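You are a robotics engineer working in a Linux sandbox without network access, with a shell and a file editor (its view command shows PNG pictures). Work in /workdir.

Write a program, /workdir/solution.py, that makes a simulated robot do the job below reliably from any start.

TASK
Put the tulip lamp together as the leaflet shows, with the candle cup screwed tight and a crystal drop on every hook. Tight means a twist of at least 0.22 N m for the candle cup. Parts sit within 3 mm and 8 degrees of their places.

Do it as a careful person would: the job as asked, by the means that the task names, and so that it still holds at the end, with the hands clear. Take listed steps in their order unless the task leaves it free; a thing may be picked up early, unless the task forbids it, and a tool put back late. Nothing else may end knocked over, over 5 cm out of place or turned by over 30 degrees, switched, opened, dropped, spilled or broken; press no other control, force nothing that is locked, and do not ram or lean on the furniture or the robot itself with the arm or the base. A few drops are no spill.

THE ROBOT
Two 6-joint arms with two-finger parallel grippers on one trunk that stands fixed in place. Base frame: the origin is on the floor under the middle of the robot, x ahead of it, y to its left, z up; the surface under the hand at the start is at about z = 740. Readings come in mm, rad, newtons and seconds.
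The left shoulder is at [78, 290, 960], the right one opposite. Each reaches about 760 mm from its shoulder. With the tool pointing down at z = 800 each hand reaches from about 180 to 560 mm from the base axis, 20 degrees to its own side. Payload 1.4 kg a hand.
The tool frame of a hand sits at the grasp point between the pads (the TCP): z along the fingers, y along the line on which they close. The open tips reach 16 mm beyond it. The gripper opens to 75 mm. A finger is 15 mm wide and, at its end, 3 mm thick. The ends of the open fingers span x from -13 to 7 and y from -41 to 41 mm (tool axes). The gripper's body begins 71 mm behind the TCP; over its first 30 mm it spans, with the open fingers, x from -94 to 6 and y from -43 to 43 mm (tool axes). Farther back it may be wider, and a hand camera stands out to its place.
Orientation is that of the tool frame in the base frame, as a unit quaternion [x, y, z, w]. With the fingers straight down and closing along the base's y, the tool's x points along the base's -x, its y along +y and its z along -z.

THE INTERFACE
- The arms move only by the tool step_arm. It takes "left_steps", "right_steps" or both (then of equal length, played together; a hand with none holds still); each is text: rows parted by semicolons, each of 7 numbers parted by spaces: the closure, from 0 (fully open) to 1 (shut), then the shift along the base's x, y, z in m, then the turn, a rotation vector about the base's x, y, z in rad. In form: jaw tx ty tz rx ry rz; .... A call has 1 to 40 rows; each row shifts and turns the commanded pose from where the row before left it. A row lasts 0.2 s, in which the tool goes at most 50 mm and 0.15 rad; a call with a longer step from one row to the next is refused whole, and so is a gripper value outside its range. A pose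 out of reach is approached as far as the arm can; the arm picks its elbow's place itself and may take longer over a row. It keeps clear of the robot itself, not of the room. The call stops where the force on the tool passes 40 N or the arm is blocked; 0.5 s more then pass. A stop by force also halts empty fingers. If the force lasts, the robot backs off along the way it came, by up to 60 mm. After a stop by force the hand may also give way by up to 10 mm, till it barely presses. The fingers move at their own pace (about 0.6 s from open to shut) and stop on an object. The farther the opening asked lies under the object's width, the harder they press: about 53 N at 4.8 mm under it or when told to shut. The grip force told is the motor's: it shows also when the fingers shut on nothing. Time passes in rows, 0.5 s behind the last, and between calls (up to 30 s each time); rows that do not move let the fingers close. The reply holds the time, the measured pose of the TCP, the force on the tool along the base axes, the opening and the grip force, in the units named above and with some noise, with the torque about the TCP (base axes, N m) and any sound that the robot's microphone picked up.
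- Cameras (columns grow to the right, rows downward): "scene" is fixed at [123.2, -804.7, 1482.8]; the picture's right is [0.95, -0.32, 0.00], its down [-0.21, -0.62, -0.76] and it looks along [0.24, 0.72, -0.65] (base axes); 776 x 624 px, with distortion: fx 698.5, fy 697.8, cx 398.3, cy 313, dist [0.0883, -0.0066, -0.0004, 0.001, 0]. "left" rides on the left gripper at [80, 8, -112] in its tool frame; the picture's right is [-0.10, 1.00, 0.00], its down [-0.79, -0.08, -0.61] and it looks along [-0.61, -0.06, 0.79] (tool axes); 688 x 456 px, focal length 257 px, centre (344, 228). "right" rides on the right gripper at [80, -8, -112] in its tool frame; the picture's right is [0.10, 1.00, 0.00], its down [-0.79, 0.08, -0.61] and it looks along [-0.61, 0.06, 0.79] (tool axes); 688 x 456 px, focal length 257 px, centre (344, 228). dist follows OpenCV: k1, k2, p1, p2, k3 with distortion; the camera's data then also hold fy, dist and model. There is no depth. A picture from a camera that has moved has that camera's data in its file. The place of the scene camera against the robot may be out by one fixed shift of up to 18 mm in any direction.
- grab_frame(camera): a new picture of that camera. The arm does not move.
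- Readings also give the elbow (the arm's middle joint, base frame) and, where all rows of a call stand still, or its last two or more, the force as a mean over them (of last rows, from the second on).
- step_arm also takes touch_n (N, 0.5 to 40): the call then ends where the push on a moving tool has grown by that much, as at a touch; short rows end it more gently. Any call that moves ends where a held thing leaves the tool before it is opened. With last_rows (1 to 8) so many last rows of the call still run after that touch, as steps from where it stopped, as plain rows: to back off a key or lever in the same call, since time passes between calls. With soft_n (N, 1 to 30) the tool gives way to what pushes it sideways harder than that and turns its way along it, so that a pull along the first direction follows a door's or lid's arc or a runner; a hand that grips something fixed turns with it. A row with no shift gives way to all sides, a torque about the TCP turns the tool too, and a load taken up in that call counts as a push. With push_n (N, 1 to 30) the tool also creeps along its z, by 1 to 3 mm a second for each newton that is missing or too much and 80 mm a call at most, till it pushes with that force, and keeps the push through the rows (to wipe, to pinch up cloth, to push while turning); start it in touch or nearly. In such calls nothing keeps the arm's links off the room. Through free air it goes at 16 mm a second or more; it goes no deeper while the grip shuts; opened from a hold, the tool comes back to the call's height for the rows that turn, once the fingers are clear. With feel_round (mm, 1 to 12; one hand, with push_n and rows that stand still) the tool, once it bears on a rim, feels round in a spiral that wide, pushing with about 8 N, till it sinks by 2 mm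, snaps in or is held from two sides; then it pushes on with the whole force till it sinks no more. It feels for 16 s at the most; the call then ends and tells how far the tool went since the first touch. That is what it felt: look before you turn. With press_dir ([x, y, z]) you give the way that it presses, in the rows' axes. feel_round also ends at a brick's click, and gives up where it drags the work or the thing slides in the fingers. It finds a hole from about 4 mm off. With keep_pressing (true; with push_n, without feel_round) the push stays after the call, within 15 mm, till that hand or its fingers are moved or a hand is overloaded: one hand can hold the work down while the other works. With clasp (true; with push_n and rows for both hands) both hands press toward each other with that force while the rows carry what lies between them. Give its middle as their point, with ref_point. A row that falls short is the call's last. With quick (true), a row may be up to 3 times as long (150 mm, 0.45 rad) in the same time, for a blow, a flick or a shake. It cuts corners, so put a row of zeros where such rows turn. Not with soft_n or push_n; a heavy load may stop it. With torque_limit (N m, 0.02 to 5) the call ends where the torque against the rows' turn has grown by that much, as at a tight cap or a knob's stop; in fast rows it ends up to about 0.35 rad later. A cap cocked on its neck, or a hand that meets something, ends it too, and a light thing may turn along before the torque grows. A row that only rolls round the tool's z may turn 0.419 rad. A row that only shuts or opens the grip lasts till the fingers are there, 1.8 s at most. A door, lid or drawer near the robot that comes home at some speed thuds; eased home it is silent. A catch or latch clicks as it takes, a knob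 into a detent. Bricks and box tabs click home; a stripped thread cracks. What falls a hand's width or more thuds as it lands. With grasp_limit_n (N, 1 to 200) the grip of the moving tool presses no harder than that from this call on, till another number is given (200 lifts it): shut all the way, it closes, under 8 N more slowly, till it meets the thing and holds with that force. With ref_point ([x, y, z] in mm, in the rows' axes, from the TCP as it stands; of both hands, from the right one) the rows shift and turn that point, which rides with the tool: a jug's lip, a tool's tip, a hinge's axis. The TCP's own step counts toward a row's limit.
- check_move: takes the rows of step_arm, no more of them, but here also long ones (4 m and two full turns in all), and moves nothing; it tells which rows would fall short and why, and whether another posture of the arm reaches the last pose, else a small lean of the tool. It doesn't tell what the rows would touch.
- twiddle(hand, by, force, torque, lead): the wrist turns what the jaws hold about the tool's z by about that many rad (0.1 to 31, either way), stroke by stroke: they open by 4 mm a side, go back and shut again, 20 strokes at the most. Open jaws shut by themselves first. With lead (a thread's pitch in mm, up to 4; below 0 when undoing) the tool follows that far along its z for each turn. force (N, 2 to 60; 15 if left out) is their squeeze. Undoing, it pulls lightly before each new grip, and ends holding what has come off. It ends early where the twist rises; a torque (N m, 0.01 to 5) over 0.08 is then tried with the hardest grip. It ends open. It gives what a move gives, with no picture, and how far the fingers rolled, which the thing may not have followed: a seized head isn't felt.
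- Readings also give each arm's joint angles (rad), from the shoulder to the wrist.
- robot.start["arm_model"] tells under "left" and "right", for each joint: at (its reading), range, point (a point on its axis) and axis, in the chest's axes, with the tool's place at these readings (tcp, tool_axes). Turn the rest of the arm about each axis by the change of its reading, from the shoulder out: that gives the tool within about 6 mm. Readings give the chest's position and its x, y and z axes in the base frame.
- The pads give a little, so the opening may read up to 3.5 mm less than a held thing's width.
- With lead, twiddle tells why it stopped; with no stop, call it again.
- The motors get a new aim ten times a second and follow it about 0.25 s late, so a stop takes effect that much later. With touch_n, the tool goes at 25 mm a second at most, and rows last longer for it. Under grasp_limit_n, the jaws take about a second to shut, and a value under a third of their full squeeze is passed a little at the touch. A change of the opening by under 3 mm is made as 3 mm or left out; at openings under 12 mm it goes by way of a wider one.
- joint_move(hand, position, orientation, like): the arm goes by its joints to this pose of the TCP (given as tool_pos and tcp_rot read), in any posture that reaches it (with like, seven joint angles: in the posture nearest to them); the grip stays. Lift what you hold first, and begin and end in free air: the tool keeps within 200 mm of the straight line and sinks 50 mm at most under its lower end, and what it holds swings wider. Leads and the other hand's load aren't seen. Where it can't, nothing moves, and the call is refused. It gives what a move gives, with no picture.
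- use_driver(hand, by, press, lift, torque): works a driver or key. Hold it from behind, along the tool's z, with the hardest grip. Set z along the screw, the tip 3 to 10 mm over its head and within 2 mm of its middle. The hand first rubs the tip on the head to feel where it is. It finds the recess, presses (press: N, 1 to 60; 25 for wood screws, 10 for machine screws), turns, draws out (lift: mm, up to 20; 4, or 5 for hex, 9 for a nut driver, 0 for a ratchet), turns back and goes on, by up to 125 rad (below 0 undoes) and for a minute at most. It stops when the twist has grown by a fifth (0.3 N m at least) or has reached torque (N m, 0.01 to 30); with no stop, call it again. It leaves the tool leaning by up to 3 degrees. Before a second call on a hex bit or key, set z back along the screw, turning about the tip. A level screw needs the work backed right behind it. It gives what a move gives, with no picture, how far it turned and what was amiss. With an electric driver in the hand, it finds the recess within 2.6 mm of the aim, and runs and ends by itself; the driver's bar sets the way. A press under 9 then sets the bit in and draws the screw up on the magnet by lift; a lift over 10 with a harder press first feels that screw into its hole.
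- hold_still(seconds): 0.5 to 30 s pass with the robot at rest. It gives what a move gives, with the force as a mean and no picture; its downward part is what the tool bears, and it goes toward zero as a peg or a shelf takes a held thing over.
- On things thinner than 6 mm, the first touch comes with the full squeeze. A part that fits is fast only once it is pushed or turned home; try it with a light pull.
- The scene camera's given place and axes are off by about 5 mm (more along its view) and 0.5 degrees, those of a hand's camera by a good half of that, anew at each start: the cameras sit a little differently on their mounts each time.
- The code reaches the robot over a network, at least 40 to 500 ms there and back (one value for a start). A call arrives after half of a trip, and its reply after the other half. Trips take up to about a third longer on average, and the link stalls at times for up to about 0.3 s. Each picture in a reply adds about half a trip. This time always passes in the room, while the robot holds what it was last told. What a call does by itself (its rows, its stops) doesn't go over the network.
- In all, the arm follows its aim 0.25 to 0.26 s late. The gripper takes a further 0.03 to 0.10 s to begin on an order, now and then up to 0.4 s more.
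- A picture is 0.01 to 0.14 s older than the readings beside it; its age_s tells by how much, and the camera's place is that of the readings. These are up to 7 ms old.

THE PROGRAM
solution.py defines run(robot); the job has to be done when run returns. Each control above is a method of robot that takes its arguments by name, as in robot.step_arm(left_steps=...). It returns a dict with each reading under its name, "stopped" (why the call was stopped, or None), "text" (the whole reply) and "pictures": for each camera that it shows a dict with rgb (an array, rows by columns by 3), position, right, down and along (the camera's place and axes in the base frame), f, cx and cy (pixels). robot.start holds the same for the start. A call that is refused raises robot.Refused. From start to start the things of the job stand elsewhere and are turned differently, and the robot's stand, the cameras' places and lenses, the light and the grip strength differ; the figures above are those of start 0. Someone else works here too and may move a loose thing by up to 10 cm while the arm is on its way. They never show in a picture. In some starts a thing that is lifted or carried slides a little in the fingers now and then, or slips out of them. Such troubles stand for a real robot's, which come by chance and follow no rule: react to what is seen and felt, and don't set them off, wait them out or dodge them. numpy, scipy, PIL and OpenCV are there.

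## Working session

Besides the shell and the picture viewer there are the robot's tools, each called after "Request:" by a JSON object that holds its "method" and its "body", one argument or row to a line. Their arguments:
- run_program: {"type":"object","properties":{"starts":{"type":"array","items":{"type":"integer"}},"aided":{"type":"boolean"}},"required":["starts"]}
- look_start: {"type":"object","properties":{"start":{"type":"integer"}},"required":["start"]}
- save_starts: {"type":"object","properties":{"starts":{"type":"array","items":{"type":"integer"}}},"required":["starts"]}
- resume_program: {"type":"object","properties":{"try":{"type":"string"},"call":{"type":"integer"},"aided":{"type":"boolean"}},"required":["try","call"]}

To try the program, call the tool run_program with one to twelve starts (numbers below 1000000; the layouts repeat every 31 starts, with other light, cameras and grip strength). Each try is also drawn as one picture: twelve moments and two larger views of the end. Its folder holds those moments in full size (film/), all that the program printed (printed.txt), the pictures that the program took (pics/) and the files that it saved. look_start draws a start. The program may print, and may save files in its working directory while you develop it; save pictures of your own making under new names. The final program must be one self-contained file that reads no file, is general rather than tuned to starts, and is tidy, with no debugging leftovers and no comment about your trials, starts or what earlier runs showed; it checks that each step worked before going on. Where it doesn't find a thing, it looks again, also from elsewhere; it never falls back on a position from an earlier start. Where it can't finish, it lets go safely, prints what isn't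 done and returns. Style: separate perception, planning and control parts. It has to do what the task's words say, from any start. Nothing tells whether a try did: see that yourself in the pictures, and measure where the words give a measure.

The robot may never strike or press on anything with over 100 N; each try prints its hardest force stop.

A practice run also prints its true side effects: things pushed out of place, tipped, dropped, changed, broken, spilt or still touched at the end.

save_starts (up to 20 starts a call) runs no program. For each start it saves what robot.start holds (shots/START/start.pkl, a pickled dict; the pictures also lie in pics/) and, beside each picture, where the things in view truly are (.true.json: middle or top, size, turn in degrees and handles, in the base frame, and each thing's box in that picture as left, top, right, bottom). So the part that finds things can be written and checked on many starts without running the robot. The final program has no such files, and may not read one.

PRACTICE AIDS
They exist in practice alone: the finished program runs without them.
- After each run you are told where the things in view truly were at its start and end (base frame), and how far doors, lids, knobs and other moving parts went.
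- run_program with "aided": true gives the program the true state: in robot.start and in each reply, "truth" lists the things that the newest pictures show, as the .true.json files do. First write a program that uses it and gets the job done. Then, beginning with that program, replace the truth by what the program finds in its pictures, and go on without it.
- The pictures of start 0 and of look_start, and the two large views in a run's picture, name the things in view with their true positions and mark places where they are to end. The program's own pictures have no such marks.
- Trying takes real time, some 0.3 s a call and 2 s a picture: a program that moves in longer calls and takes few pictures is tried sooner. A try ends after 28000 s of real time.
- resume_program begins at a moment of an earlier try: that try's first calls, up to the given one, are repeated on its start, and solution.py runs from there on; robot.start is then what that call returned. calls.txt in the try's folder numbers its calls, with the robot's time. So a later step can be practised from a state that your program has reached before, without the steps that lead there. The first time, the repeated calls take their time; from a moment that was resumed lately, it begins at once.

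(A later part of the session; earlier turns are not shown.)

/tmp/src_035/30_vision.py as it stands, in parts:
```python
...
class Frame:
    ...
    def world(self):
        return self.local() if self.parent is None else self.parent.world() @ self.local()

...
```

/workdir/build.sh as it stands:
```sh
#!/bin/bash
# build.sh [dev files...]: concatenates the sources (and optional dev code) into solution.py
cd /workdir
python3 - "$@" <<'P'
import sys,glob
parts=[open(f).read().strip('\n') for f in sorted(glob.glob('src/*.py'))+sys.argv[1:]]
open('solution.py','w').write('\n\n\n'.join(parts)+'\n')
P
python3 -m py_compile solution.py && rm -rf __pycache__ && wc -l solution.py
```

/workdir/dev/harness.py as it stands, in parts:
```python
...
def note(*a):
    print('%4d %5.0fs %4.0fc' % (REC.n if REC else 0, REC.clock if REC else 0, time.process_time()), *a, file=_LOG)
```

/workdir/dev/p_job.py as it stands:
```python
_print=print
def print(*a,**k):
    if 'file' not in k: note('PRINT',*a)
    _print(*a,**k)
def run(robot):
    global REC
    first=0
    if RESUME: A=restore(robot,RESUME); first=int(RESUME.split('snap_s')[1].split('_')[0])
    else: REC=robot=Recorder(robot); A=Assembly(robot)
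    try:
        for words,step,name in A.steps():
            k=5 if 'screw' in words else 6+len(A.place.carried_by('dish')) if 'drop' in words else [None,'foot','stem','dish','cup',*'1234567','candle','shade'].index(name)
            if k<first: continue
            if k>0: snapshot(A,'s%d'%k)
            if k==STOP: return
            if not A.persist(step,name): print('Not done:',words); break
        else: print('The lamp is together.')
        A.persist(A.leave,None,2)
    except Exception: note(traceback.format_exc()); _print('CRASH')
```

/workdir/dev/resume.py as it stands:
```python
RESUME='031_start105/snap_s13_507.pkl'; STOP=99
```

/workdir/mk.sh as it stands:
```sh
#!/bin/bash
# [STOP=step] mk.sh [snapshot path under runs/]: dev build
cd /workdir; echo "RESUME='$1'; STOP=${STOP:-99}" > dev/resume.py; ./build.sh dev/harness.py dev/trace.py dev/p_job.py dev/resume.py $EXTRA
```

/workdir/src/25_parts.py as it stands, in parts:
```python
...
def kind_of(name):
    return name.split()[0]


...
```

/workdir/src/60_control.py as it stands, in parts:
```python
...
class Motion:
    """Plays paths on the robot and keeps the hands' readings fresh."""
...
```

```bash
cd /workdir && cat src/50_planning.py
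```

```text
# ======================================================================
# Planning: room to move
# ======================================================================

AMPLE = 30.0                    # gaps wider than this are all the same
ARM_GUARD, TRUNK_GUARD = 36.0, 8.0      # what the robot itself keeps between its parts
RAISING = np.array([0, -1.0, 0.15, 0.6, 0, 0])      # a change of posture that lifts the hand


def gap(a, b, guard=0.0):
    """The gap between two solids, each a shape with its pose, less a guard."""
    (shape_a, T_a), (shape_b, T_b), ample = a, b, AMPLE + guard
    least = np.linalg.norm(apply(T_a, shape_a.middle) - apply(T_b, shape_b.middle)) - shape_a.size - shape_b.size
    if least < ample:
        a_in_b = inverse(T_b) @ T_a
        least = shape_b.distance(apply(a_in_b, shape_a.middle)[None], np.inf)[0] - shape_a.size
        if least < ample:
            least = min(shape_b.distance(apply(a_in_b, shape_a.cloud), ample).min(),
                        shape_a.distance(apply(inverse(a_in_b), shape_b.cloud), ample).min())
    return least - guard


def height_over_table(solid):
    shape, T = solid
    return (shape.cloud @ T[2, :3]).min() + T[2, 3] - TABLE_Z


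def load_of(hand):
    """What a hand holds, as a shape with its pose in the tool frame."""
    return hand.held and (hand.held.shape, hand.held.frame.local())


def arm_solids(hand, q, opening, load=None):
    """The fingers, palm, camera, wrist, forearm, upper arm and, if any, the load."""
    T = hand.tool_at(q)
    links = hand.kinematics.link_solids(hand.calibration.true_joints(q))[::-1]
    return ([(finger_shape(round(opening)), T), (PALM, T), (STALK, T)] + links
            + ([(load[0], T @ load[1])] if load else []))


def present_solids(hand):
    return arm_solids(hand, hand.q, hand.opening, load_of(hand))


class Clearance:
    """Measures how far one arm, with its load, keeps from everything else.

    The fingers may touch the things in `felt`, the load those in `met`; both may brush those in `grazed`.
    """

    def __init__(self, place, hand, opening, load=None, felt=(), met=(), grazed=(), absent=(), other_arm=()):
        self.hand, self.opening, self.load = hand, opening, load
        self.felt, self.met, self.grazed, self.other_arm = felt, met, grazed, list(other_arm)
        self.things = {name: (body.shape, body.frame.world()) for name, body in place.things.items()
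                       if name not in absent and all(body is not each.held for each in place.hands)}

    def gaps(self, q):
        for k, solid in enumerate(arm_solids(self.hand, q, self.opening, self.load)):
            for name in ["table", *self.things]:
                if name not in (self.felt if k == 0 else self.met if k == 6 else ()):
                    width = height_over_table(solid) if name == "table" else gap(solid, self.things[name])
                    if width < -2 or k not in (0, 6) or name not in self.grazed:
                        yield width
            yield from (gap(solid, other, ARM_GUARD) for other in self.other_arm)
            yield from (gap(solid, (part, np.eye(4)), TRUNK_GUARD) for part in TRUNK if k not in (4, 5))

    def __call__(self, q, needed=-np.inf):
        """The least gap at a posture; the search ends at one under `needed`."""
        least = AMPLE
        for width in self.gaps(q):
            least = min(least, width)
            if least < needed:
                break
        return least

    def least(self, postures, needed):
        least = AMPLE
        for q in postures:
            least = least if least < needed else min(least, self(q, needed))
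        return least


def joint_distance(a, b):
    return np.linalg.norm((b - a) * (1.3, 1.3, 1.0, 0.7, 0.6, 0.35))


def densified(corners, step=0.045):
    """The postures along straight pieces in joint space, without the first."""
    return [q for a, b in zip(corners, corners[1:]) for q in np.linspace(a, b, int(joint_distance(a, b) / step) + 2)[1:]]


def straight(start, end, step=8.0):
    """The poses along the straight way from one to another, without the first."""
    d = difference(start, end)
    count = int(max(np.linalg.norm(d[:3]), 100 * np.linalg.norm(d[3:])) / step) + 1
    return [blend(start, end, k / count) for k in range(1, count + 1)]


def detour(is_free, start, goal):
    """The corners of a way that is found by growing a random tree from either end, or None."""
    dice, trees = np.random.default_rng(0), [[[start]], [[goal]]]
    for count in range(70):
        target = (start + dice.uniform() * (goal - start) + dice.uniform(0, 0.6) * RAISING
                  + dice.normal(0, (0.3, 0.25, 0.3, 0.4, 0.4, 0.3)))
        for tree in trees[::1 if count % 2 else -1]:
            branch = min(tree, key=lambda corners: joint_distance(corners[-1], target))
            tree.append(branch + list(takewhile(is_free, densified([branch[-1], target])))[-1:])
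            target = tree[-1][-1]
        if joint_distance(trees[0][-1][-1], trees[1][-1][-1]) < 1e-6:
            corners = trees[0][-1] + trees[1][-1][-2::-1]
            for k in range(len(corners) - 2, 0, -1):
                if all(map(is_free, densified([corners[k - 1], corners[k + 1]]))):
                    del corners[k]
            return corners
    return None


def route(clearance, goal):
    """A free way from the present posture to another, or None. It may be as tight as its ends only near them."""
    start = clearance.hand.q
    ends = [(q, clearance(q) - 1.5) for q in (start, goal)]
    plain = [[]] + [vias for lift in (0.12, 0.25, 0.45) for vias in (
        [goal + lift * RAISING], [start + lift * RAISING], [start + lift * RAISING, goal + lift * RAISING])]

    def is_free(margin, q):
        needed = min(margin, *(room + 25 * joint_distance(q, end) for end, room in ends))
        return clearance.hand.kinematics.slack(q) > 0 and clearance(q, needed) >= needed
    for margin in (22, 12, 6):
        for vias in plain:
            path = densified([start] + vias + [goal])
            if all(is_free(margin, q) for q in path[2::3] + path[0::3] + path[1::3]):
                return path
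        corners = margin < 22 and detour(partial(is_free, margin), start, goal)
        if corners:
            return densified(corners)
    return None


def strain(hand, q):
    """How much a posture is to be avoided; infinite if it can't be had."""
    slack = hand.kinematics.slack(q)
    if slack < 0.06:
        return np.inf
    return 0.1 / slack + 0.6 * (q[4] - np.pi / 2) ** 2 + 0.08 * q[5] ** 2


def crowding(least_gap, needed=3.0):
    return np.inf if least_gap < needed else 8 / least_gap


def crampedness(room):
    return (np.maximum(130 - room, 0) / 45) ** 2


def cheapest(candidates, surcharge):
    """The best of some (cost, item) pairs, once a surcharge is added, which is worked out for promising ones only."""
    best_cost, best = np.inf, None
    for cost, item in sorted(candidates, key=lambda candidate: candidate[0]):
        if cost + 0.5 >= best_cost:
            break
        cost += surcharge(item)
        if cost < best_cost:
            best_cost, best = cost, item
    return best_cost, best


# ======================================================================
# Planning: where to take hold and how to put down
# ======================================================================

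# The tool's pose on an upright part, the fingers' opening before and at the grip, a cost,
# and by how much the closing fingers tip the part over toward the hand.
Hold = namedtuple("Hold", "tool opening width cost scoop", defaults=[np.eye(4)])
Pick = namedtuple("Pick", "hand hold tool")         # the tool's pose is in the part's frame
Way = namedtuple("Way", "cost start goal")          # two poses between which a part goes straight to its place
Errand = namedtuple("Errand", "name ways met")      # a part, the ways to its place, and what it may touch there
STANDOFF = 50.0


def hold_on_axis(height, tilt, pad=(0, 0, 0), aside=0):
    """The tool pose that has this point between the pads on the part's axis."""
    return pose(UP * height, tool_axes(aside * DEG, tilt * DEG)) @ pose(-np.array(pad, float))


def pinch_on_rim(swing, side):
    """The tool pose that has the shade's flared lip between the pads, swung in the plane of that lip."""
    flare = rotation([0, -SHADE_FLARE, 0]) @ np.diag([-1.0, 1, -1]) @ rotation(UP * side * 90 * DEG)
    return pose((-SHADE_LIP[0], 0, SHADE_LIP[1]), flare @ rotation([0, swing * DEG, 0])) @ pose((-swing / 20, 0, -9.5))


def holds_of(kind):
    if kind == "foot":
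        return [Hold(hold_on_axis(122, tilt), 45, 7.8, abs(tilt - 25) / 60) for tilt in (0, 15, 30, 45, 60, 70)]
    if kind == "stem":
        return [Hold(hold_on_axis(56, tilt, (0, 0, 4)), 68, 37.5, abs(tilt - 40) / 50) for tilt in (15, 30, 40, 50, 60, 68)]
    if kind == "dish":
        return [Hold(hold_on_axis(6.5, tilt, (tilt / 14, 0, 12.5)), 48, 32, tilt / 60) for tilt in (0, 10, 20, 30, 40, 50)]
    if kind == "cup":
        return [Hold(hold_on_axis(28, tilt, (0, 0, 7)), 75, 55, tilt / 30) for tilt in (0, 15, 30, 45, 55)]
    if kind == "candle":
        return [Hold(hold_on_axis(52, tilt, (0, 0, 4)), 48, 20, abs(tilt - 35) / 50) for tilt in (15, 25, 35, 45, 55, 65)]
    if kind == "drop":
        return [Hold(hold_on_axis(38, tilt, (0, 0, 7), aside), 30, 14.5, abs(tilt - 55) / 20 + abs(aside) / 25)
                for tilt in (34, 41, 48, 55) for aside in (0, 15, -15, 30, -30, 45, -45)]
    return [Hold(pinch_on_rim(swing, side), 26, 5, 0.5 * (swing / 30) ** 2) for swing in (0, 15, 30, 45, 58) for side in (1, -1)]


def far_holds_of(kind):
    """Awkward holds that reach farther, good for fetching a part nearer."""
    if kind == "dish":
        return [Hold(shifted(hold_on_axis(6.5, tilt, (2, 0, 11.5)), (-HOOK[1, 0] - 1, 0, 0)), 24, 2.4, 2 + tilt / 60)
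                for tilt in (40, 48)]
    if kind == "shade":
        pinches = [(pinch_on_rim(0, side), -side * scoop * DEG) for side in (1, -1) for scoop in (14, 26, 38)]
        return [Hold(tool @ scoop, 30, 5, 2 + 3 * abs(angle), scoop) for tool, angle in pinches
                for scoop in [turned(np.eye(4), (angle, 0, 0), np.array([0, 0, 9.5]))]]
    return []


def fallen_holds_of(kind):
    """Holds for a part that has fallen over. Narrow, shallow ones let the hand lean sideways."""
    height, width, fits = {"stem": (56, 37.5, [(58, 6), (46, 11.5)]), "candle": (45, 20, [(36, 9.5), (27, 12)]),
                           "cup": (28, 55, [(72, 7)]), "shade": (9, 44, [(64, 4)]),
                           "drop": (35, 14.5, [(27, 10.5), (21, 11.5)])}[kind]
    tilts = {"cup": range(-150, 151, 15), "shade": (-150, -135, -120, -105, -90, -75, 120, 135, 150)}.get(
        kind, (-120, -90, -60, -40, 55, 65, 75, 90, 120, 140))
    asides = (22.5, -22.5, 67.5, -67.5) if kind == "drop" else (0,)
    holds = [Hold(hold_on_axis(height, tilt, (0, 0, depth), aside), opening, width, 12 / (opening - width))
             for (opening, depth), tilt, aside in product(fits, tilts, asides)]
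    return holds + [Hold(pinch_on_rim(swing, side), 26, 5, 0.5 * (swing / 30) ** 2)
                    for swing in (0, 20, 40, 58, -25) for side in (1, -1) if kind == "shade"]


def backed_off(tool, distance=STANDOFF):
    return shifted(tool, -distance * tool[:3, 2])


def drawn_back(hand, tool, distance=STANDOFF):
    """The tool backed off, and tilted outward if the arm is too short for that."""
    tool = backed_off(tool, distance)
    axis = unit(np.cross(tool[:3, 3] - hand.base(), UP))
    for tilt in np.linspace(0, distance / 150, 6):
        tilted = turned(tool, tilt * axis, tool[:3, 3])
        if hand.kinematics.slack(hand.posture_for(tilted)) > 0.05:
            return tilted
    return tool


def drawn_in(hand, tool):
    """The tool moved toward the arm's base, if the arm is too short for it as it is."""
    nearer = [shifted(tool, distance * unit((hand.base() - tool[:3, 3]) * (1, 1, 0))) for distance in range(0, 41, 4)]
    return next((T for T in nearer if hand.kinematics.slack(hand.posture_for(T)) > 0.02), tool)


def on_cup(T, hold, turn):
    return upright(T[0, 3], T[1, 3], turn, T[2, 3]) @ hold.tool


def longest_run(flags):
    """The indices of the longest unbroken stretch of true flags that lie on a circle."""
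    best, run = [], []
    for k in list(range(len(flags))) * 2:
        run = (run + [k])[-len(flags):] if flags[k] else []
        best = max(best, run, key=len)
    return best


def spaced(spots, costs, count, spacing=40.0):
    """The cheapest places that keep a distance from each other, as (cost, place) pairs."""
    kept = []
    for k in np.argsort(costs):
        if len(kept) < count and all(np.linalg.norm(spots[k] - other) > spacing for _, other in kept):
            kept.append((costs[k], spots[k]))
    return kept


class Planner:
    """Chooses holds, places and viewpoints."""

    def __init__(self, place):
        self.place = place

    # ---- errands

    @staticmethod
    def lowered(name, goal, rise, met=()):
        goals = [goal @ upright(0, 0, turn * DEG, 0) for turn in range(0, 360, 10)]
        return Errand(name, [Way(0, shifted(each, rise * UP), each) for each in goals], met)

    def onto_table(self, name, spot):
        return self.lowered(name, upright(*spot[:2]), 30)

    def onto_lamp(self, name):
        goal = self.place.pose("foot") @ pose(SEATS[name] * UP)
        return self.lowered(name, goal, TOPS[name] + 18 - SEATS[name], self.place.family("foot"))

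    @staticmethod
    def onto_hook(name, hooks):
        attitudes = [((twist / 9) ** 2 + tip / 8, rotation([0, tip * DEG, 0]) @ rotation(UP * (turn + twist) * DEG))
                     for turn in (0, 180) for twist in (0, -5, 5, -14, 14) for tip in (0, 7, 14)]
        return Errand(name, [Way(cost, at_hook(hook, attitude, HOOK[2] + (22, 1)), at_hook(hook, attitude))
                             for hook in hooks for cost, attitude in attitudes], ["dish"])

    def putting_down(self, name, hands, lying):
        """Errands, with their costs, that put a part where one of these hands reaches it well."""
        place, kind = self.place, kind_of(name)
        spots, room, reaches = self.free_spots(name)
        reach = np.min([reaches[place.hands.index(hand)] for hand in hands], axis=0)
        spots = spaced(spots, np.abs(reach - 410) / 60 + crampedness(room), 10)
        if kind == "drop":
            errands = [(0, self.lowered(name, place.pose("rack") @ hole, 30, ["rack"])) for hole in place.free_holes()]
        else:
            errands = [(cost, self.onto_table(name, spot)) for cost, spot in spots]
        return errands + [(cost + 3, self.lowered(name, upright(*spot[:2], turn * DEG) @ resting(kind, tilt), 30))
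                          for tilt in FALLEN.get(kind, [])[:lying] for cost, spot in spots[:4] for turn in range(0, 360, 45)]

    def aside(self, hand):
        """The handiest errand that rids a hand of what it holds, or None."""
        return cheapest(self.putting_down(hand.held.name, [hand], True),
                        lambda errand: self.put(errand, hand, hand.held.frame.local(), hand.hold.opening)[0])[1]

    def fetching(self, name, holds):
        """The errand that brings a part to where it is best taken anew for the lamp, or None."""
        fallen = rest_tilt(name, self.place.pose(name)) > 0

        def surcharge(errand):
            cost = self.pick(errand, holds)[0]
            if cost < np.inf:
                cost += min(self.supposing(name, errand.ways[0].goal).pick_to_fit(name)[0], 30 if fallen else np.inf)
            return max(cost - 9, 0)
        return cheapest(self.putting_down(name, self.place.hands, fallen), surcharge)[1]

    def rise_to_clear(self, name):
        """How far to lift a part so that it is free of the table, the rack or the lamp."""
        T = self.place.pose(name)
        offset = (T - self.place.pose("foot"))[:3, 3]
        if name in TOPS and np.hypot(*offset[:2]) < 25:
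            return max(TOPS[name] + 18 - offset[2], 1)
        return np.clip(37 - height_over_table((self.place.things[name].shape, T)), 1, 32) + 15 * (lean(T) > 1)

    def way_out(self, name):
        """The poses through which a held part gets free of the hook, or of whatever else it is at."""
        place, T = self.place, self.place.pose(name)
        if kind_of(name) == "drop":
            hook = place.hook(place.hook_near(T))
            eye = apply(inverse(hook) @ T, EYE_HEIGHT * UP)[::2]
            if np.linalg.norm(eye - HOOK[1]) < 20:
                points = [HOOK[1]] * bool(eye[0] < HOOK[1, 0] + 3) + [HOOK[2] + (2, 1), HOOK[2] + (22, 1)]
                return [at_hook(hook, (inverse(hook) @ T)[:3, :3], point) for point in points]
        return [shifted(T, self.rise_to_clear(name) * UP)]

    # ---- taking and putting

    def holds_for(self, name, far=False):
        kind = kind_of(name)
        return fallen_holds_of(kind) if rest_tilt(name, self.place.pose(name)) else holds_of(kind) + far_holds_of(kind) * far

    def pick(self, errand, holds=None):
        """The best way to take a part for an errand, with its cost."""
        place, name, T = self.place, errand.name, self.place.pose(errand.name)
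        candidates, later, grazed = [], {}, ["table"] + ["rack"] * (rest_tilt(name, T) > 0)
        for hand, hold in product(place.hands, holds or self.holds_for(name)):
            step = 180 if kind_of(name) == "drop" else 60 if hold.width < 3 else 10
            for turn in range(0, 360, step):
                tool = upright(0, 0, turn * DEG, 0) @ hold.tool
                candidates.append((strain(hand, hand.posture_for(T @ tool)) + hold.cost, Pick(hand, hold, tool)))

        def surcharge(pick):
            hand, hold, tool = pick.hand, pick.hold, T @ pick.tool
            if later.get((hand, id(hold))) == np.inf:
                return np.inf
            clearance = Clearance(place, hand, hold.opening, felt=[name], grazed=grazed)
            postures = [hand.posture_for(each) for each in (tool, drawn_back(hand, tool, 25), drawn_back(hand, tool))]
            if min(hand.kinematics.slack(q) for q in postures + [hand.posture_for(shifted(tool, 30 * UP))]) < 0.03:
                return np.inf
            cost = crowding(clearance.least(postures, 3))
            if cost < np.inf and (hand, id(hold)) not in later:
                later[hand, id(hold)] = self.put(errand, hand, hold.scoop @ inverse(hold.tool), hold.opening)[0] - 0.3
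            return cost + later.get((hand, id(hold)), 0)
        return cheapest(candidates, surcharge)

    def put(self, errand, hand, grip, opening):
        """The best way for a part that has the pose `grip` in the hand, with its cost."""
        load, back = (self.place.things[errand.name].shape, grip), inverse(grip)
        clearance = Clearance(self.place, hand, opening, load, met=errand.met, grazed=["table"], absent=[errand.name])

        def postures(way):
            return [hand.posture_for(T @ back) for T in (way.goal, way.start)]
        ahead = [way for way in errand.ways if (way.goal - way.start)[:3, 3] @ (way.goal @ back)[:3, 2] > 0
                 and strain(hand, hand.posture_for(way.goal @ back)) < np.inf]
        return cheapest([(way.cost + max(strain(hand, q) for q in postures(way)), way) for way in ahead],
                        lambda way: crowding(clearance.least(postures(way), 2), 2))

    def turning(self, wanted):
        """A hand and hold that turn the cup clockwise, with the turn to begin at and the longest stroke."""
        T, step = self.place.pose("cup"), 10 * DEG
        candidates = []
        for hand, hold in product(self.place.hands, holds_of("cup")):
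            postures = [hand.posture_for(on_cup(T, hold, k * step)) for k in range(36)]
            run = longest_run([strain(hand, q) < 2.2 for q in postures])
            if len(run) > 3:
                candidates.append((hold.cost + max(wanted / step / len(run), 1), (hand, hold, postures, run)))

        def surcharge(candidate):
            hand, hold, postures, run = candidate
            clearance = Clearance(self.place, hand, hold.opening, felt=["cup"])
            before, run[:] = len(run), longest_run([k in run and clearance(postures[k], 6) >= 6 for k in range(36)])
            return max(wanted / step / len(run), 1) - max(wanted / step / before, 1) if len(run) > 3 else np.inf
        best = cheapest(candidates, surcharge)[1]
        if best is None:
            return None
        hand, hold, _, run = best
        stroke = min(wanted, (len(run) - 1) * step)
        return hand, hold, run[0] * step + ((len(run) - 1) * step + stroke) / 2, stroke

    def bare(self):
        """A planner for the workplace without the drops that hang."""
        place = self.place.imagined()
        for name in place.carried_by("dish"):
            del place.things[name]
        return Planner(place)

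    def pick_to_fit(self, name):
        """The best way to take a part for the lamp, with its cost, were the lamp turned to suit."""
        if kind_of(name) != "drop":
            return self.pick(self.onto_lamp(name))
        return self.bare().pick(self.onto_hook(name, [self.place.hook(0, turn * DEG) for turn in range(0, 360, 20)]))

    def next_drop(self):
        """Of the drops that don't hang yet, the nearest one that can be taken, or None if all hang."""
        place = self.place
        names = sorted((name for name in place.things if kind_of(name) == "drop" and name not in place.carried_by("dish")),
                       key=lambda name: place.pose(name)[0, 3])
        return next((name for name in names if self.pick_to_fit(name)[1]), names and names[0] or None)

    def turn_for(self, name):
        """How far to turn the lamp clockwise, so that a free hook suits the way in which a drop can be taken."""
        place, pick, bare, step = self.place, self.pick_to_fit(name)[1], self.bare(), 10 * DEG
        costs = np.array([bare.put(self.onto_hook(name, [place.hook(0, k * step)]), pick.hand, inverse(pick.hold.tool),
                                   pick.hold.opening)[0] for k in range(36)])
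        ease = np.maximum(costs.min() + 1.0 - costs, 0) ** 0.5
        gains = [sum(ease[(6 * number - k) % 36] for number in place.free_hooks()) for k in range(36)]
        return 0.0 if gains[0] > 0.4 else (2 + np.argmax((gains - np.arange(36) / 30)[2:])) * step

    def viewpoint(self, hand, points, beside, keep_off=(), across=None, slope=0.0):
        """A posture from which a hand's camera sees these points well: looking down by `slope`, across a line of sight."""
        place, target = self.place, np.mean(points, axis=0)
        mount = hand.calibration.mount.local()
        clearance = Clearance(place, hand, hand.opening, load_of(hand), other_arm=beside + list(keep_off))
        screens = list(clearance.things.values()) + beside
        eyes = [target + distance * (np.cos(rise) * level(azimuth) + np.sin(rise) * UP) for distance in (170, 220, 290)
                for rise in slope + np.array([8, 22, 40]) * DEG for azimuth in np.arange(0, 360, 15) * DEG]
        tools = [pose(eye, tool_axes(heading(target - eye) + aside * DEG, tilt * DEG)) @ pose(-mount[:3, 3])
                 for eye in eyes if np.hypot(*(eye - hand.base())[:2]) < 520
                 for aside, tilt in product((-32, 0, 32), (10, 30, 50, 70))]

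        def cost_of(tool):
            camera = tool @ mount
            local = apply(inverse(camera), points)
            slopes = np.abs(local[:, :2]) / np.maximum(local[:, 2:], 1)
            if (slopes > (1.1, 0.75)).any():
                return np.inf
            sight = target - camera[:3, 3]
            alike = 0 if across is None else (unit(sight * (1, 1, 0)) @ unit(across * (1, 1, 0))) ** 2
            return np.linalg.norm(sight) / 100 + 3 * alike + 1.5 * (unit(sight)[2] + 1.5 * slope) ** 2 + 0.5 * slopes.max()
        options = [(cost_of(tool), tool) for tool in tools]
        options = [(cost, hand.posture_for(tool)) for cost, tool in options if cost < np.inf]
        candidates = [(cost + strain(hand, q), q) for cost, q in options] + [(cost_of(hand.tool()) - 0.6, hand.q)]

        def surcharge(q):
            tool = hand.tool_at(q)
            eye, hidden = apply(tool, mount[:3, 3]), np.zeros(len(points), bool)
            fronts = points + 22 * unit(eye - points)
            for shape, T in screens + [(finger_shape(round(hand.opening), 3), tool), (PALM, tool)]:
                hidden |= shape.hides(apply(inverse(T), eye), apply(inverse(T), fronts))
            return np.inf if hidden.mean() > 0.7 else 5 * hidden.mean() + crowding(clearance(q, 14), 14)
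        return cheapest([each for each in candidates if each[0] < np.inf], surcharge)[1]

    # ---- places on the table

    def free_spots(self, name):
        """Places on the table with room for a thing, the room that each has, and how far it is from each arm."""
        place, grid = self.place, Grid((260, -420), (620, 421), 15.0)
        cloud = place.things[name].shape.cloud
        radius, room = np.hypot(*cloud[:, :2].T).max(), np.full(len(grid.points), 150.0)
        for other, body in place.things.items():
            if other not in place.family(name) and all(body is not hand.held for hand in place.hands):
                local = inverse(body.frame.world())
                for z in (5, 35, 110):
                    room = np.minimum(room, body.shape.distance(apply(local, grid.points + z * UP), 150))
        good = (room > radius + 8) & (place.table.margin(grid.points) > min(radius, 60) + 12)
        spots = grid.points[good]
        return spots, room[good], np.array([np.hypot(*(spots - hand.base())[:, :2].T) for hand in place.hands])

    def supposing(self, name, T):
        """A planner for the workplace as it would be with a thing resting there."""
        place = self.place.imagined()
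        place.attach(name, None, T, loose(0, 0))
        return Planner(place)

    def lamp_spot(self):
        """Where to build: within one hand's reach from above and the other's from the side, with room."""
        spots, room, reaches = self.free_spots("foot")
        near, far = np.sort(reaches, axis=0)
        to_rack = reaches[np.argmin([np.linalg.norm(hand.base() - self.place.pose("rack")[:3, 3]) for hand in self.place.hands])]
        costs = (np.maximum(near - 385, 0) / 50 + np.maximum(near - 480, 0) / 10 + np.maximum(300 - near, 0) / 40
                 + np.maximum(far - 540, 0) / 50 + np.maximum(450 - to_rack, 0) / 15 + crampedness(room))

        def surcharge(spot):
            moving = self.pick(self.onto_table("foot", spot))[0]
            return np.inf if moving == np.inf else self.supposing("foot", upright(*spot[:2])).hindrance()
        return cheapest(spaced(spots, costs, 10), surcharge)[1]

    def hindrance(self):
        """Build the lamp in thought, and add up the costs of the steps that aren't easy."""
        place, total = self.place, 0.0
        for name in ("stem", "dish", "cup", "candle", "shade"):
            total += np.clip(self.pick_to_fit(name)[0] - 4, 0, 6)
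            place.attach(name, place.things["foot"].frame, pose(SEATS[name] * UP), loose(0, 0))
            if name == "cup":
                total += 20 * (self.turning(210 * DEG) is None)
                total += np.clip(self.pick_to_fit(self.next_drop())[0] - 6, 0, 12)
        return total
```

```bash
cd /workdir && cat src/33_calibration.py src/25_parts.py
```

```text
# ======================================================================
# Perception: where an arm truly is
# ======================================================================

class Calibration:
    """How an arm's stand, joints and camera differ from what the readings say."""

    SAG = np.array([0, 0.001, 0.001, 0.012, 0.012, 0])          # rad per N m
    SAG_SPREAD = np.array([0, 0.001, 0.001, 0.005, 0.005, 0])
    OFFSET_SPREAD = 0.03

    def __init__(self, kinematics, first_picture):
        self.kinematics = kinematics
        self.stand = Frame(np.eye(4), (6, 6, 6, 0.01, 0.01, 0.01), axes=pose(kinematics.points[0]))
        self.unknowns = Unknowns(10)
        self.mount = Frame(inverse(kinematics.start_tool) @ camera_pose(first_picture),
                           (2.5, 2.5, 2.5, 0.006, 0.006, 0.006))

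    def lasting(self):
        return [self.unknowns, self.stand.unknowns, self.mount.unknowns]

    def joint_model(self, q):
        """The true joint angles at a reading, as a mean and their change with the unknowns."""
        torques = self.kinematics.weight_torques(q)
        return q + self.SAG * torques, np.c_[self.OFFSET_SPREAD * np.eye(6), np.diag(self.SAG_SPREAD * torques)[:, 1:5]]

    def true_joints(self, q):
        mean, basis = self.joint_model(q)
        return mean + basis @ self.unknowns.value

    def true_tool(self, q):
        return self.stand.world() @ self.kinematics.forward(self.true_joints(q))

    def reading_for(self, T):
        """The joint readings at which the tool truly has this pose, or None."""
        true = q = self.kinematics.joints(inverse(self.stand.world()) @ T)
        if true is not None:
            for _ in range(2):
                q = q + true - self.true_joints(q)
        return q

    def camera_frame(self, tool):
        frame = copy(self.mount)
        frame.parent = tool
        return frame


class ToolFrame:
    """The tool's pose at one reading, as it depends on the calibration."""

    def __init__(self, calibration, q):
        self.calibration = calibration
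        self.mean, self.basis = calibration.joint_model(q)
        self._key = self._chain = None

    def chain(self):
        key = self.calibration.unknowns.value.tobytes()
        if key != self._key:
            self._key = key
            self._chain = self.calibration.kinematics.chain(self.mean + self.basis @ self.calibration.unknowns.value)
        return self._chain

    def world(self):
        return self.calibration.stand.world() @ self.chain()[0]

    def all_unknowns(self):
        return [self.calibration.unknowns, self.calibration.stand.unknowns]

    def jacobian(self, columns, count):
        _, points, axes = self.chain()
        J = self.calibration.stand.jacobian(columns, count)
        J[:, columns[self.calibration.unknowns]] += np.c_[np.cross(points, axes), axes].T @ self.basis
        return J


class Hand:
    """What is known of one arm now: its readings, its true pose and what it holds."""

    PLAY = np.array([0.6, 0.6, 0.6, 0.0025, 0.0025, 0.0025])    # what the calibration leaves open

    def __init__(self, name, start):
        self.name = name
        self.side = 1 if name == "left" else -1
        self.kinematics = Kinematics(start["arm_model"][name], np.array(start["chest position"]))
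        self.calibration = Calibration(self.kinematics, start["pictures"][name])
        self.frame = Frame(np.eye(4))
        self.held = self.hold = None
        self.q = self.opening = None
        self.read(start)

    def read(self, reply):
        angles, position, quaternion, elbow, self.opening = (
            reply[f"{self.name}_{key}"] for key in ("joint angles", "tool_pos", "tcp_rot", "elbow", "opening"))
        q = self.kinematics.posture(angles, position, quaternion, elbow)
        kept = 0.0 if self.q is None else np.exp(-np.abs(q - self.q).max() / 0.5)
        play = np.eye(4) if self.q is None else blend(np.eye(4), self.frame.parent.local(), kept)
        self.q = q
        self.frame.parent = Frame(play, self.PLAY, ToolFrame(self.calibration, q))

    def grips(self):
        """Whether the fingers stand as they should on the part that they were last sent to."""
        return max(self.hold.width - 5, 0.4) < self.opening < self.hold.width + 3

    def tool(self):
        return self.frame.world()

    def tool_at(self, q):
        return self.calibration.true_tool(q) @ self.frame.parent.local()

    def posture_for(self, T):
        return self.calibration.reading_for(T @ inverse(self.frame.parent.local()))

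    def point_jacobian(self, point):
        """How each joint moves a point that rides with the tool."""
        _, points, axes = self.kinematics.chain(self.calibration.true_joints(self.q))
        return np.cross(axes, point - points).T

    def base(self):
        return self.kinematics.points[0]

    def screens(self, opening=None):
        """The parts of the hand that may hide things from a camera."""
        fingers = finger_shape(round(self.opening if opening is None else opening), 3)
        return [Body(self.name, shape, self.frame.parent, fitted=False) for shape in (fingers, PALM)]

    def link_screens(self):
        solids = self.kinematics.link_solids(self.calibration.true_joints(self.q)) + [(STALK, self.tool())]
        return [Body(self.name, shape, Frame(T), fitted=False) for shape, T in solids]


FOOT_PROFILE = [(0, 0, RED, 0), (54, 0, RED, 0), (58.3, 4, BRASS, 0), (56.3, 6.9, RED, 1), (44, 13, RED, 0),
                (30, 18, BRASS, 1), (15, 25, BRASS, 0), (3.9, 27, PLAIN, 0), (3.9, 150.3, PLAIN, 0),
                (2.7, 151.7, PLAIN, 0), (0, 151.7, PLAIN, 0)]
STEM_HALF = [(5.4, 0), (13.6, 0), (13.6, 6.5), (9.8, 13.2), (15.6, 27.5), (18.2, 39)]
STEM_PROFILE = ([(r, z, RED, 0) for r, z in STEM_HALF + [(19, 50)]]
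                + [(r, 100 - z, RED, r < 6) for r, z in STEM_HALF[::-1]] + [(5.4, 0, RED, 0)])
DISH_PROFILE = [(4.2, 0, BRASS, 0), (20, 0, BRASS, 0), (47, 9, BRASS, 0), (47.5, 13.2, BRASS, 0), (30, 4, BRASS, 0),
                (16, 3, BRASS, 0), (16, 10.5, BRASS, 1), (4.2, 10.5, BRASS, 1), (4.2, 0, BRASS, 0)]
CUP_PROFILE = [(0, 0, BRASS, 0), (13, 0, BRASS, 0), (13, 18, BRASS, 0), (27.2, 19.2, BRASS, 0),
               (27.5, 36.3, BRASS, 0), (23.5, 35.7, BRASS, 1), (23.5, 23, BRASS, 0), (13.5, 23, BRASS, 0),
               (13.6, 40.4, BRASS, 1), (10.3, 39.9, BRASS, 1), (10.3, 23, BRASS, 0), (0, 23, BRASS, 0)]
CANDLE_PROFILE = [(0, 0, WAX, 0), (10, 0, WAX, 0), (10, 72, WAX, 0), (2.5, 80, WAX, 0), (0, 80, WAX, 0)]
SHADE_PROFILE = [(20, 0, RED, 0), (22, 0, RED, 0), (22, 18, RED, 0), (32.2, 30.4, RED, 0), (38.7, 45, RED, 0),
                 (39, 60, RED, 0), (35.6, 80, RED, 0), (33, 97.5, RED, 0), (36, 110, RED, 0), (42.5, 119, BRASS, 1),
                 (44.2, 120.7, BRASS, 0), (42.5, 122, BRASS, 0), (40.5, 121, RED, 1), (31, 97.5, RED, 0),
                 (37, 55, RED, 0), (20, 18, RED, 0), (20, 0, RED, 0)]
DROP_PROFILES = [[(0, 0), (8, 12), (8, 44), (2.9, 52)], [(2.9, 52), (5.8, 55.5), (2.4, 60)]]     # prism and bead
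HOOK = np.array([(49.5, 7.8), (58.8, 3.9), (70.5, 12.0)])      # root, valley and tip, as (r, z) of the dish
EYE_HEIGHT, EYE_RADIUS = 66.8, 7.0
EYE_PLAY = 4.2                                                 # how far a hook can be off the eye's middle
RACK_HEIGHT = 28.0
SHADE_LIP, SHADE_FLARE = (39.0, 115.0), 24 * DEG               # (r, z) of the flared lip, and its lean


def hook_paths(hook):
    return [[level(k * 60 * DEG) * r + UP * z for r, z in hook] for k in range(6)]


def faceted(profile):
    return Block([level(k * 45 * DEG) * r + UP * z for r, z in profile for k in range(8 if r else 1)], GLASS)


def eye_path(height, radius):
    return [[(0, radius * np.sin(a), height + radius * np.cos(a)) for a in (np.arange(9) + 0.5) * 45 * DEG]]


SHAPES = {
    "foot": Shape(Lathe(FOOT_PROFILE)),
    "stem": Shape(Lathe(STEM_PROFILE)),
    "dish": Shape(Lathe(DISH_PROFILE), Wires(hook_paths(HOOK), 1.2, BRASS)),
    "cup": Shape(Lathe(CUP_PROFILE)),
    "candle": Shape(Lathe(CANDLE_PROFILE)),
    "shade": Shape(Lathe(SHADE_PROFILE)),
    "drop": Shape(*map(faceted, DROP_PROFILES), Wires(eye_path(EYE_HEIGHT, EYE_RADIUS), 1.0, BRASS)),
    "rack": Shape(box((-65, -105, 0), (65, 105, RACK_HEIGHT), BEECH)),
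    "block": Shape(box((-30, -30, 0), (30, 30, 25), BEECH)),
    "leaflet": Shape(slab([(-96, 4), (-93, 2), (45, 265), (48, 263)], 210, PALE),
                     slab([(-80, 0), (96, 0), (48, 240)], 150, PLAIN), spacing=25.0),
}
RACK_HOLES = [(x, y, 5.0) for x in (-35, 35) for y in (-70, 0, 70)]


MASSES = {"foot": 0.7, "stem": 0.08, "dish": 0.06, "cup": 0.05, "candle": 0.02, "shade": 0.06, "drop": 0.015}    # kg
ROD_TOP = 151.7
SEATS = {"stem": 30.0, "dish": 130.0, "cup": 140.0, "candle": 163.0, "shade": 163.0}     # heights on the foot
# The heights on the foot at which a part's lower end is clear of the lamp, and at which it begins to fit.
TOPS = {"stem": ROD_TOP, "dish": ROD_TOP, "cup": ROD_TOP, "candle": SEATS["cup"] + 40, "shade": SEATS["candle"] + 82}
ENTRIES = dict(TOPS, shade=SEATS["cup"] + 36)
THREAD_START = 143.5

# The tilts, in degrees, at which a part can come to rest when it has fallen over.
FALLEN = {"stem": [90], "cup": [90, 52, 180], "candle": [90], "shade": [88, 180], "drop": [90]}


def kind_of(name):
    return name.split()[0]


def rest_tilt(name, T):
    """Of the tilts at which a thing can rest, the one nearest to this pose's."""
    return min([0] + FALLEN.get(kind_of(name), []), key=lambda tilt: abs(tilt * DEG - lean(T)))


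def resting(kind, tilt):
    """The pose of a thing that rests on the origin, tilted toward x. A drop lies on one of its facets."""
    shape, R = SHAPES[kind], rotation([0, tilt * DEG, 0]) @ rotation(UP * (kind == "drop") * 22.5 * DEG)
    return pose(-(R @ shape.middle) * (1, 1, 0) - (shape.cloud @ R[2]).min() * UP, R) if tilt else np.eye(4)
```

```bash
cd /workdir && cat > dev/p_drop.py <<'E'
# ---- dev only: lets parts fall on purpose, to practise the recovery ----
_FALLS={}; _since={}
def _follow_drop(self,hand,path,*a,f=Motion.follow,**k):
    if not _FALLS:
        dice=np.random.default_rng(int(abs(self.robot.start['left_tool_pos'][1])*1000))
        for kind,p in DROP_P.items(): _FALLS[kind]=[int(dice.choice(DROP_AT)) for _ in range(2 if kind=='drop' else 1) if dice.uniform()<p]
        note('FALL PLAN',_FALLS)
    if not hand.held: _since[hand]=0; return f(self,hand,path,*a,**k)
    _since[hand]=_since.get(hand,0)+1; plan=_FALLS.get(kind_of(hand.held.name))
    if not plan or plan[0]!=_since[hand]: return f(self,hand,path,*a,**k)
    plan.pop(0); name=hand.held.name
    cut=len(path) if _since[hand]==1 else max(len(path)//2,1)
    f(self,hand,path[:cut],*a,**k); note('LETTING FALL',name,hand.held.frame.world()[:3,3])
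    D=self.drives[hand]; c=1-(hand.opening+7)/75
    self.robot.step_arm(**{hand.name+'_steps':'%f 0 0 0 0 0 0; %f 0 0 0 0 0 0; %f 0 0 0 0 0 0'%(c,c,c)})
    self.robot.step_arm(**{hand.name+'_steps':'1 0 0 0 0 0 0; 1 0 0 0 0 0 0'})
    return f(self,hand,path[cut-1:],*a,**k)
Motion.follow=_follow_drop
DROP_P=dict(foot=0.5,stem=1,dish=0.7,cup=1,drop=1,candle=1,shade=1); DROP_AT=[1]
E
EXTRA=dev/p_drop.py ./mk.sh
```

```text
2855 solution.py
```

Request:
{"method": "run_program", "body": {
  "starts": [2,3,4,10],
  "aided": true
}}

```text
start 2: the program ran to its end; ended at 855 s after 397 calls; force stops 0; side effects: none; picture: runs/038_start2/film.png
truly, at the start (base frame, mm): lamp foot middle [336.0, -152.0, 816.0], turned -57.0 degrees; lamp stem middle [649.0, -91.0, 790.0], turned 166.0 degrees; drip dish middle [464.0, 61.0, 747.0], turned -152.0 degrees; crystal drop middle [500.0, -293.0, 782.0], turned -11.0 degrees; crystal drop middle [487.0, -361.0, 782.0], turned -11.0 degrees; crystal drop middle [474.0, -430.0, 782.0], turned -11.0 degrees; crystal drop middle [569.0, -306.0, 782.0], turned -11.0 degrees; crystal drop middle [556.0, -375.0, 782.0], turned -11.0 degrees; crystal drop middle [542.0, -444.0, 782.0], turned -11.0 degrees; stub candle middle [483.0, 244.0, 780.0], turned -136.0 degrees; tulip shade middle [615.0, 224.0, 801.0], turned 179.0 degrees; candle cup middle [602.0, 130.0, 760.0], turned -88.0 degrees; candle block middle [410.0, 290.0, 752.0], turned -90.0 degrees; prism rack middle [521.0, -368.0, 754.0], turned -101.0 degrees; leaflet middle [727.0, -351.0, 873.0], turned -89.0 degrees
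truly, at the end (base frame, mm): lamp foot middle [291.0, 110.0, 816.0], turned 108.0 degrees; lamp stem middle [291.0, 109.0, 820.0], turned -7.0 degrees; drip dish middle [291.0, 110.0, 877.0], turned -53.0 degrees; crystal drop middle [500.0, -293.0, 782.0], turned -11.0 degrees; crystal drop middle [360.0, 73.0, 747.0], turned -8.0 degrees; crystal drop middle [268.0, 56.0, 839.0], turned 68.0 degrees; crystal drop middle [569.0, -306.0, 782.0], turned -11.0 degrees; crystal drop middle [556.0, -375.0, 782.0], turned -11.0 degrees; crystal drop middle [542.0, -443.0, 782.0], turned -11.0 degrees; stub candle middle [483.0, 244.0, 780.0], turned -136.0 degrees; tulip shade middle [615.0, 224.0, 801.0], turned 179.0 degrees; candle cup middle [291.0, 110.0, 900.0], turned 80.0 degrees; candle block middle [410.0, 290.0, 752.0], turned -90.0 degrees; prism rack middle [521.0, -368.0, 754.0], turned -101.0 degrees
Trouble: the foot slipped out
Trouble: the stem slipped out
Trouble: the dish slipped out
Trouble: the cup slipped out
Trouble: the drop 5 doesn't hang on its hook
Trouble: the drop 5 is out of reach
Trouble: the drop 5 is out of reach
Trouble: the drop 5 is out of reach
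Not done: hang the drops

start 3: the program ran to its end; ended at 783 s after 387 calls; force stops 0; side effects: none; picture: runs/038_start3/film.png
truly, at the start (base frame, mm): lamp foot middle [481.0, -65.0, 816.0], turned -78.0 degrees; lamp stem middle [656.0, -22.0, 790.0], turned 131.0 degrees; drip dish middle [455.0, 140.0, 747.0], turned 60.0 degrees; crystal drop middle [426.0, -296.0, 782.0], turned 19.0 degrees; crystal drop middle [449.0, -362.0, 782.0], turned 19.0 degrees; crystal drop middle [471.0, -428.0, 782.0], turned 19.0 degrees; crystal drop middle [492.0, -273.0, 782.0], turned 19.0 degrees; crystal drop middle [515.0, -339.0, 782.0], turned 19.0 degrees; crystal drop middle [538.0, -405.0, 782.0], turned 19.0 degrees; stub candle middle [661.0, 170.0, 780.0], turned -17.0 degrees; tulip shade middle [658.0, 261.0, 801.0], turned 162.0 degrees; candle cup middle [418.0, 368.0, 760.0], turned 74.0 degrees; candle block middle [510.0, 340.0, 752.0], turned -90.0 degrees; prism rack middle [482.0, -350.0, 754.0], turned -71.0 degrees
truly, at the end (base frame, mm): lamp foot middle [446.0, -44.0, 816.0], turned 119.0 degrees; lamp stem middle [446.0, -44.0, 820.0], turned -26.0 degrees; drip dish middle [447.0, -44.0, 877.0], turned -147.0 degrees; crystal drop middle [429.0, -293.0, 782.0], turned 107.0 degrees; crystal drop middle [449.0, -362.0, 782.0], turned 19.0 degrees; crystal drop middle [471.0, -428.0, 782.0], turned 19.0 degrees; crystal drop middle [493.0, -273.0, 782.0], turned 19.0 degrees; crystal drop middle [515.0, -339.0, 782.0], turned 19.0 degrees; crystal drop middle [538.0, -405.0, 782.0], turned 19.0 degrees; stub candle middle [661.0, 170.0, 780.0], turned -17.0 degrees; tulip shade middle [658.0, 261.0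, 801.0], turned 162.0 degrees; candle cup middle [446.0, -44.0, 900.0], turned -54.0 degrees; prism rack middle [482.0, -350.0, 754.0], turned -71.0 degrees; candle block middle [510.0, 340.0, 752.0], turned -90.0 degrees
Trouble: the foot slipped out
Trouble: the stem slipped out
Trouble: the dish slipped out
Trouble: the cup slipped out
Trouble: the cup isn't where it was
Trouble: the cup isn't where it was
Trouble: the drop 3 slipped out
Trouble: the drop 3 is out of reach
Trouble: the drop 3 is out of reach
Trouble: the drop 3 is out of reach
Not done: hang the drops

start 4: the program ran to its end; ended at 303 s after 101 calls; force stops 0; side effects: none; picture: runs/038_start4/film.png
truly, at the start (base frame, mm): lamp foot middle [522.0, -60.0, 816.0], turned 98.0 degrees; lamp stem middle [626.0, 98.0, 790.0], turned -160.0 degrees; drip dish middle [345.0, 48.0, 747.0], turned -45.0 degrees; crystal drop middle [384.0, -223.0, 782.0], turned 5.0 degrees; crystal drop middle [390.0, -293.0, 782.0], turned 5.0 degrees; crystal drop middle [397.0, -363.0, 782.0], turned 5.0 degrees; crystal drop middle [454.0, -217.0, 782.0], turned 5.0 degrees; crystal drop middle [460.0, -287.0, 782.0], turned 5.0 degrees; crystal drop middle [467.0, -356.0, 782.0], turned 5.0 degrees; stub candle middle [542.0, 113.0, 780.0], turned 4.0 degrees; tulip shade middle [385.0, 250.0, 801.0], turned -48.0 degrees; candle cup middle [354.0, 388.0, 760.0], turned 20.0 degrees; prism rack middle [425.0, -290.0, 754.0], turned -85.0 degrees; candle block middle [460.0, 390.0, 752.0], turned -90.0 degrees
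truly, at the end (base frame, mm): lamp foot middle [455.0, -74.0, 816.0], turned 103.0 degrees; lamp stem middle [570.0, 172.0, 758.0], turned 75.0 degrees; drip dish middle [345.0, 48.0, 747.0], turned -45.0 degrees; crystal drop middle [384.0, -223.0, 782.0], turned 5.0 degrees; crystal drop middle [390.0, -293.0, 782.0], turned 5.0 degrees; crystal drop middle [397.0, -363.0, 782.0], turned 5.0 degrees; crystal drop middle [454.0, -217.0, 782.0], turned 5.0 degrees; crystal drop middle [460.0, -287.0, 782.0], turned 5.0 degrees; crystal drop middle [467.0, -356.0, 782.0], turned 5.0 degrees; stub candle middle [496.0, 91.0, 750.0], turned -64.0 degrees; tulip shade middle [385.0, 250.0, 801.0], turned -48.0 degrees; candle cup middle [354.0, 388.0, 760.0], turned 20.0 degrees; prism rack middle [425.0, -290.0, 754.0], turned -85.0 degrees; candle block middle [460.0, 390.0, 752.0], turned -90.0 degrees
Trouble: the foot slipped out
Trouble: the stem slipped out
Trouble: the stem is out of reach
Trouble: the stem is out of reach
Trouble: the stem is out of reach
Not done: put the stem on

start 10: the program ran to its end; ended at 784 s after 356 calls; force stops 0; side effects: none; picture: runs/038_start10/film.png
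truly, at the start (base frame, mm): lamp foot middle [516.0, -18.0, 816.0], turned -152.0 degrees; lamp stem middle [720.0, 92.0, 790.0], turned -56.0 degrees; drip dish middle [325.0, -97.0, 747.0], turned 27.0 degrees; crystal drop middle [477.0, -262.0, 782.0], turned 12.0 degrees; crystal drop middle [492.0, -331.0, 782.0], turned 12.0 degrees; crystal drop middle [506.0, -399.0, 782.0], turned 12.0 degrees; crystal drop middle [546.0, -248.0, 782.0], turned 12.0 degrees; crystal drop middle [560.0, -317.0, 782.0], turned 12.0 degrees; crystal drop middle [575.0, -385.0, 782.0], turned 12.0 degrees; stub candle middle [344.0, 414.0, 780.0], turned 177.0 degrees; tulip shade middle [522.0, 144.0, 801.0], turned 77.0 degrees; candle cup middle [417.0, 228.0, 760.0], turned -84.0 degrees; candle block middle [460.0, 340.0, 752.0], turned -90.0 degrees; prism rack middle [526.0, -324.0, 754.0], turned -78.0 degrees
truly, at the end (base frame, mm): lamp foot middle [332.0, 101.0, 816.0], turned 65.0 degrees; lamp stem middle [332.0, 102.0, 820.0], turned 140.0 degrees; drip dish middle [332.0, 101.0, 877.0], turned -118.0 degrees; crystal drop middle [352.0, -46.0, 747.0], turned 55.0 degrees; crystal drop middle [448.0, -231.0, 782.0], turned 2.0 degrees; crystal drop middle [451.0, -300.0, 782.0], turned 0.0 degrees; crystal drop middle [515.0, -158.0, 782.0], turned 3.0 degrees; crystal drop middle [518.0, -228.0, 782.0], turned 3.0 degrees; crystal drop middle [521.0, -294.0, 782.0], turned 2.0 degrees; stub candle middle [344.0, 414.0, 780.0], turned 177.0 degrees; tulip shade middle [522.0, 144.0, 801.0], turned 77.0 degrees; candle cup middle [332.0, 101.0, 900.0], turned -19.0 degrees; candle block middle [460.0, 340.0, 752.0], turned -90.0 degrees; prism rack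 middle [485.0, -227.0, 754.0], turned -88.0 degrees
Trouble: the stem slipped out
Trouble: the dish slipped out
Trouble: the cup slipped out
Trouble: the lamp has been moved
Trouble: the lamp has been moved
Trouble: the drop 4 isn't where it was put
Trouble: the drop 4 slipped out
Not done: hang the drops
```

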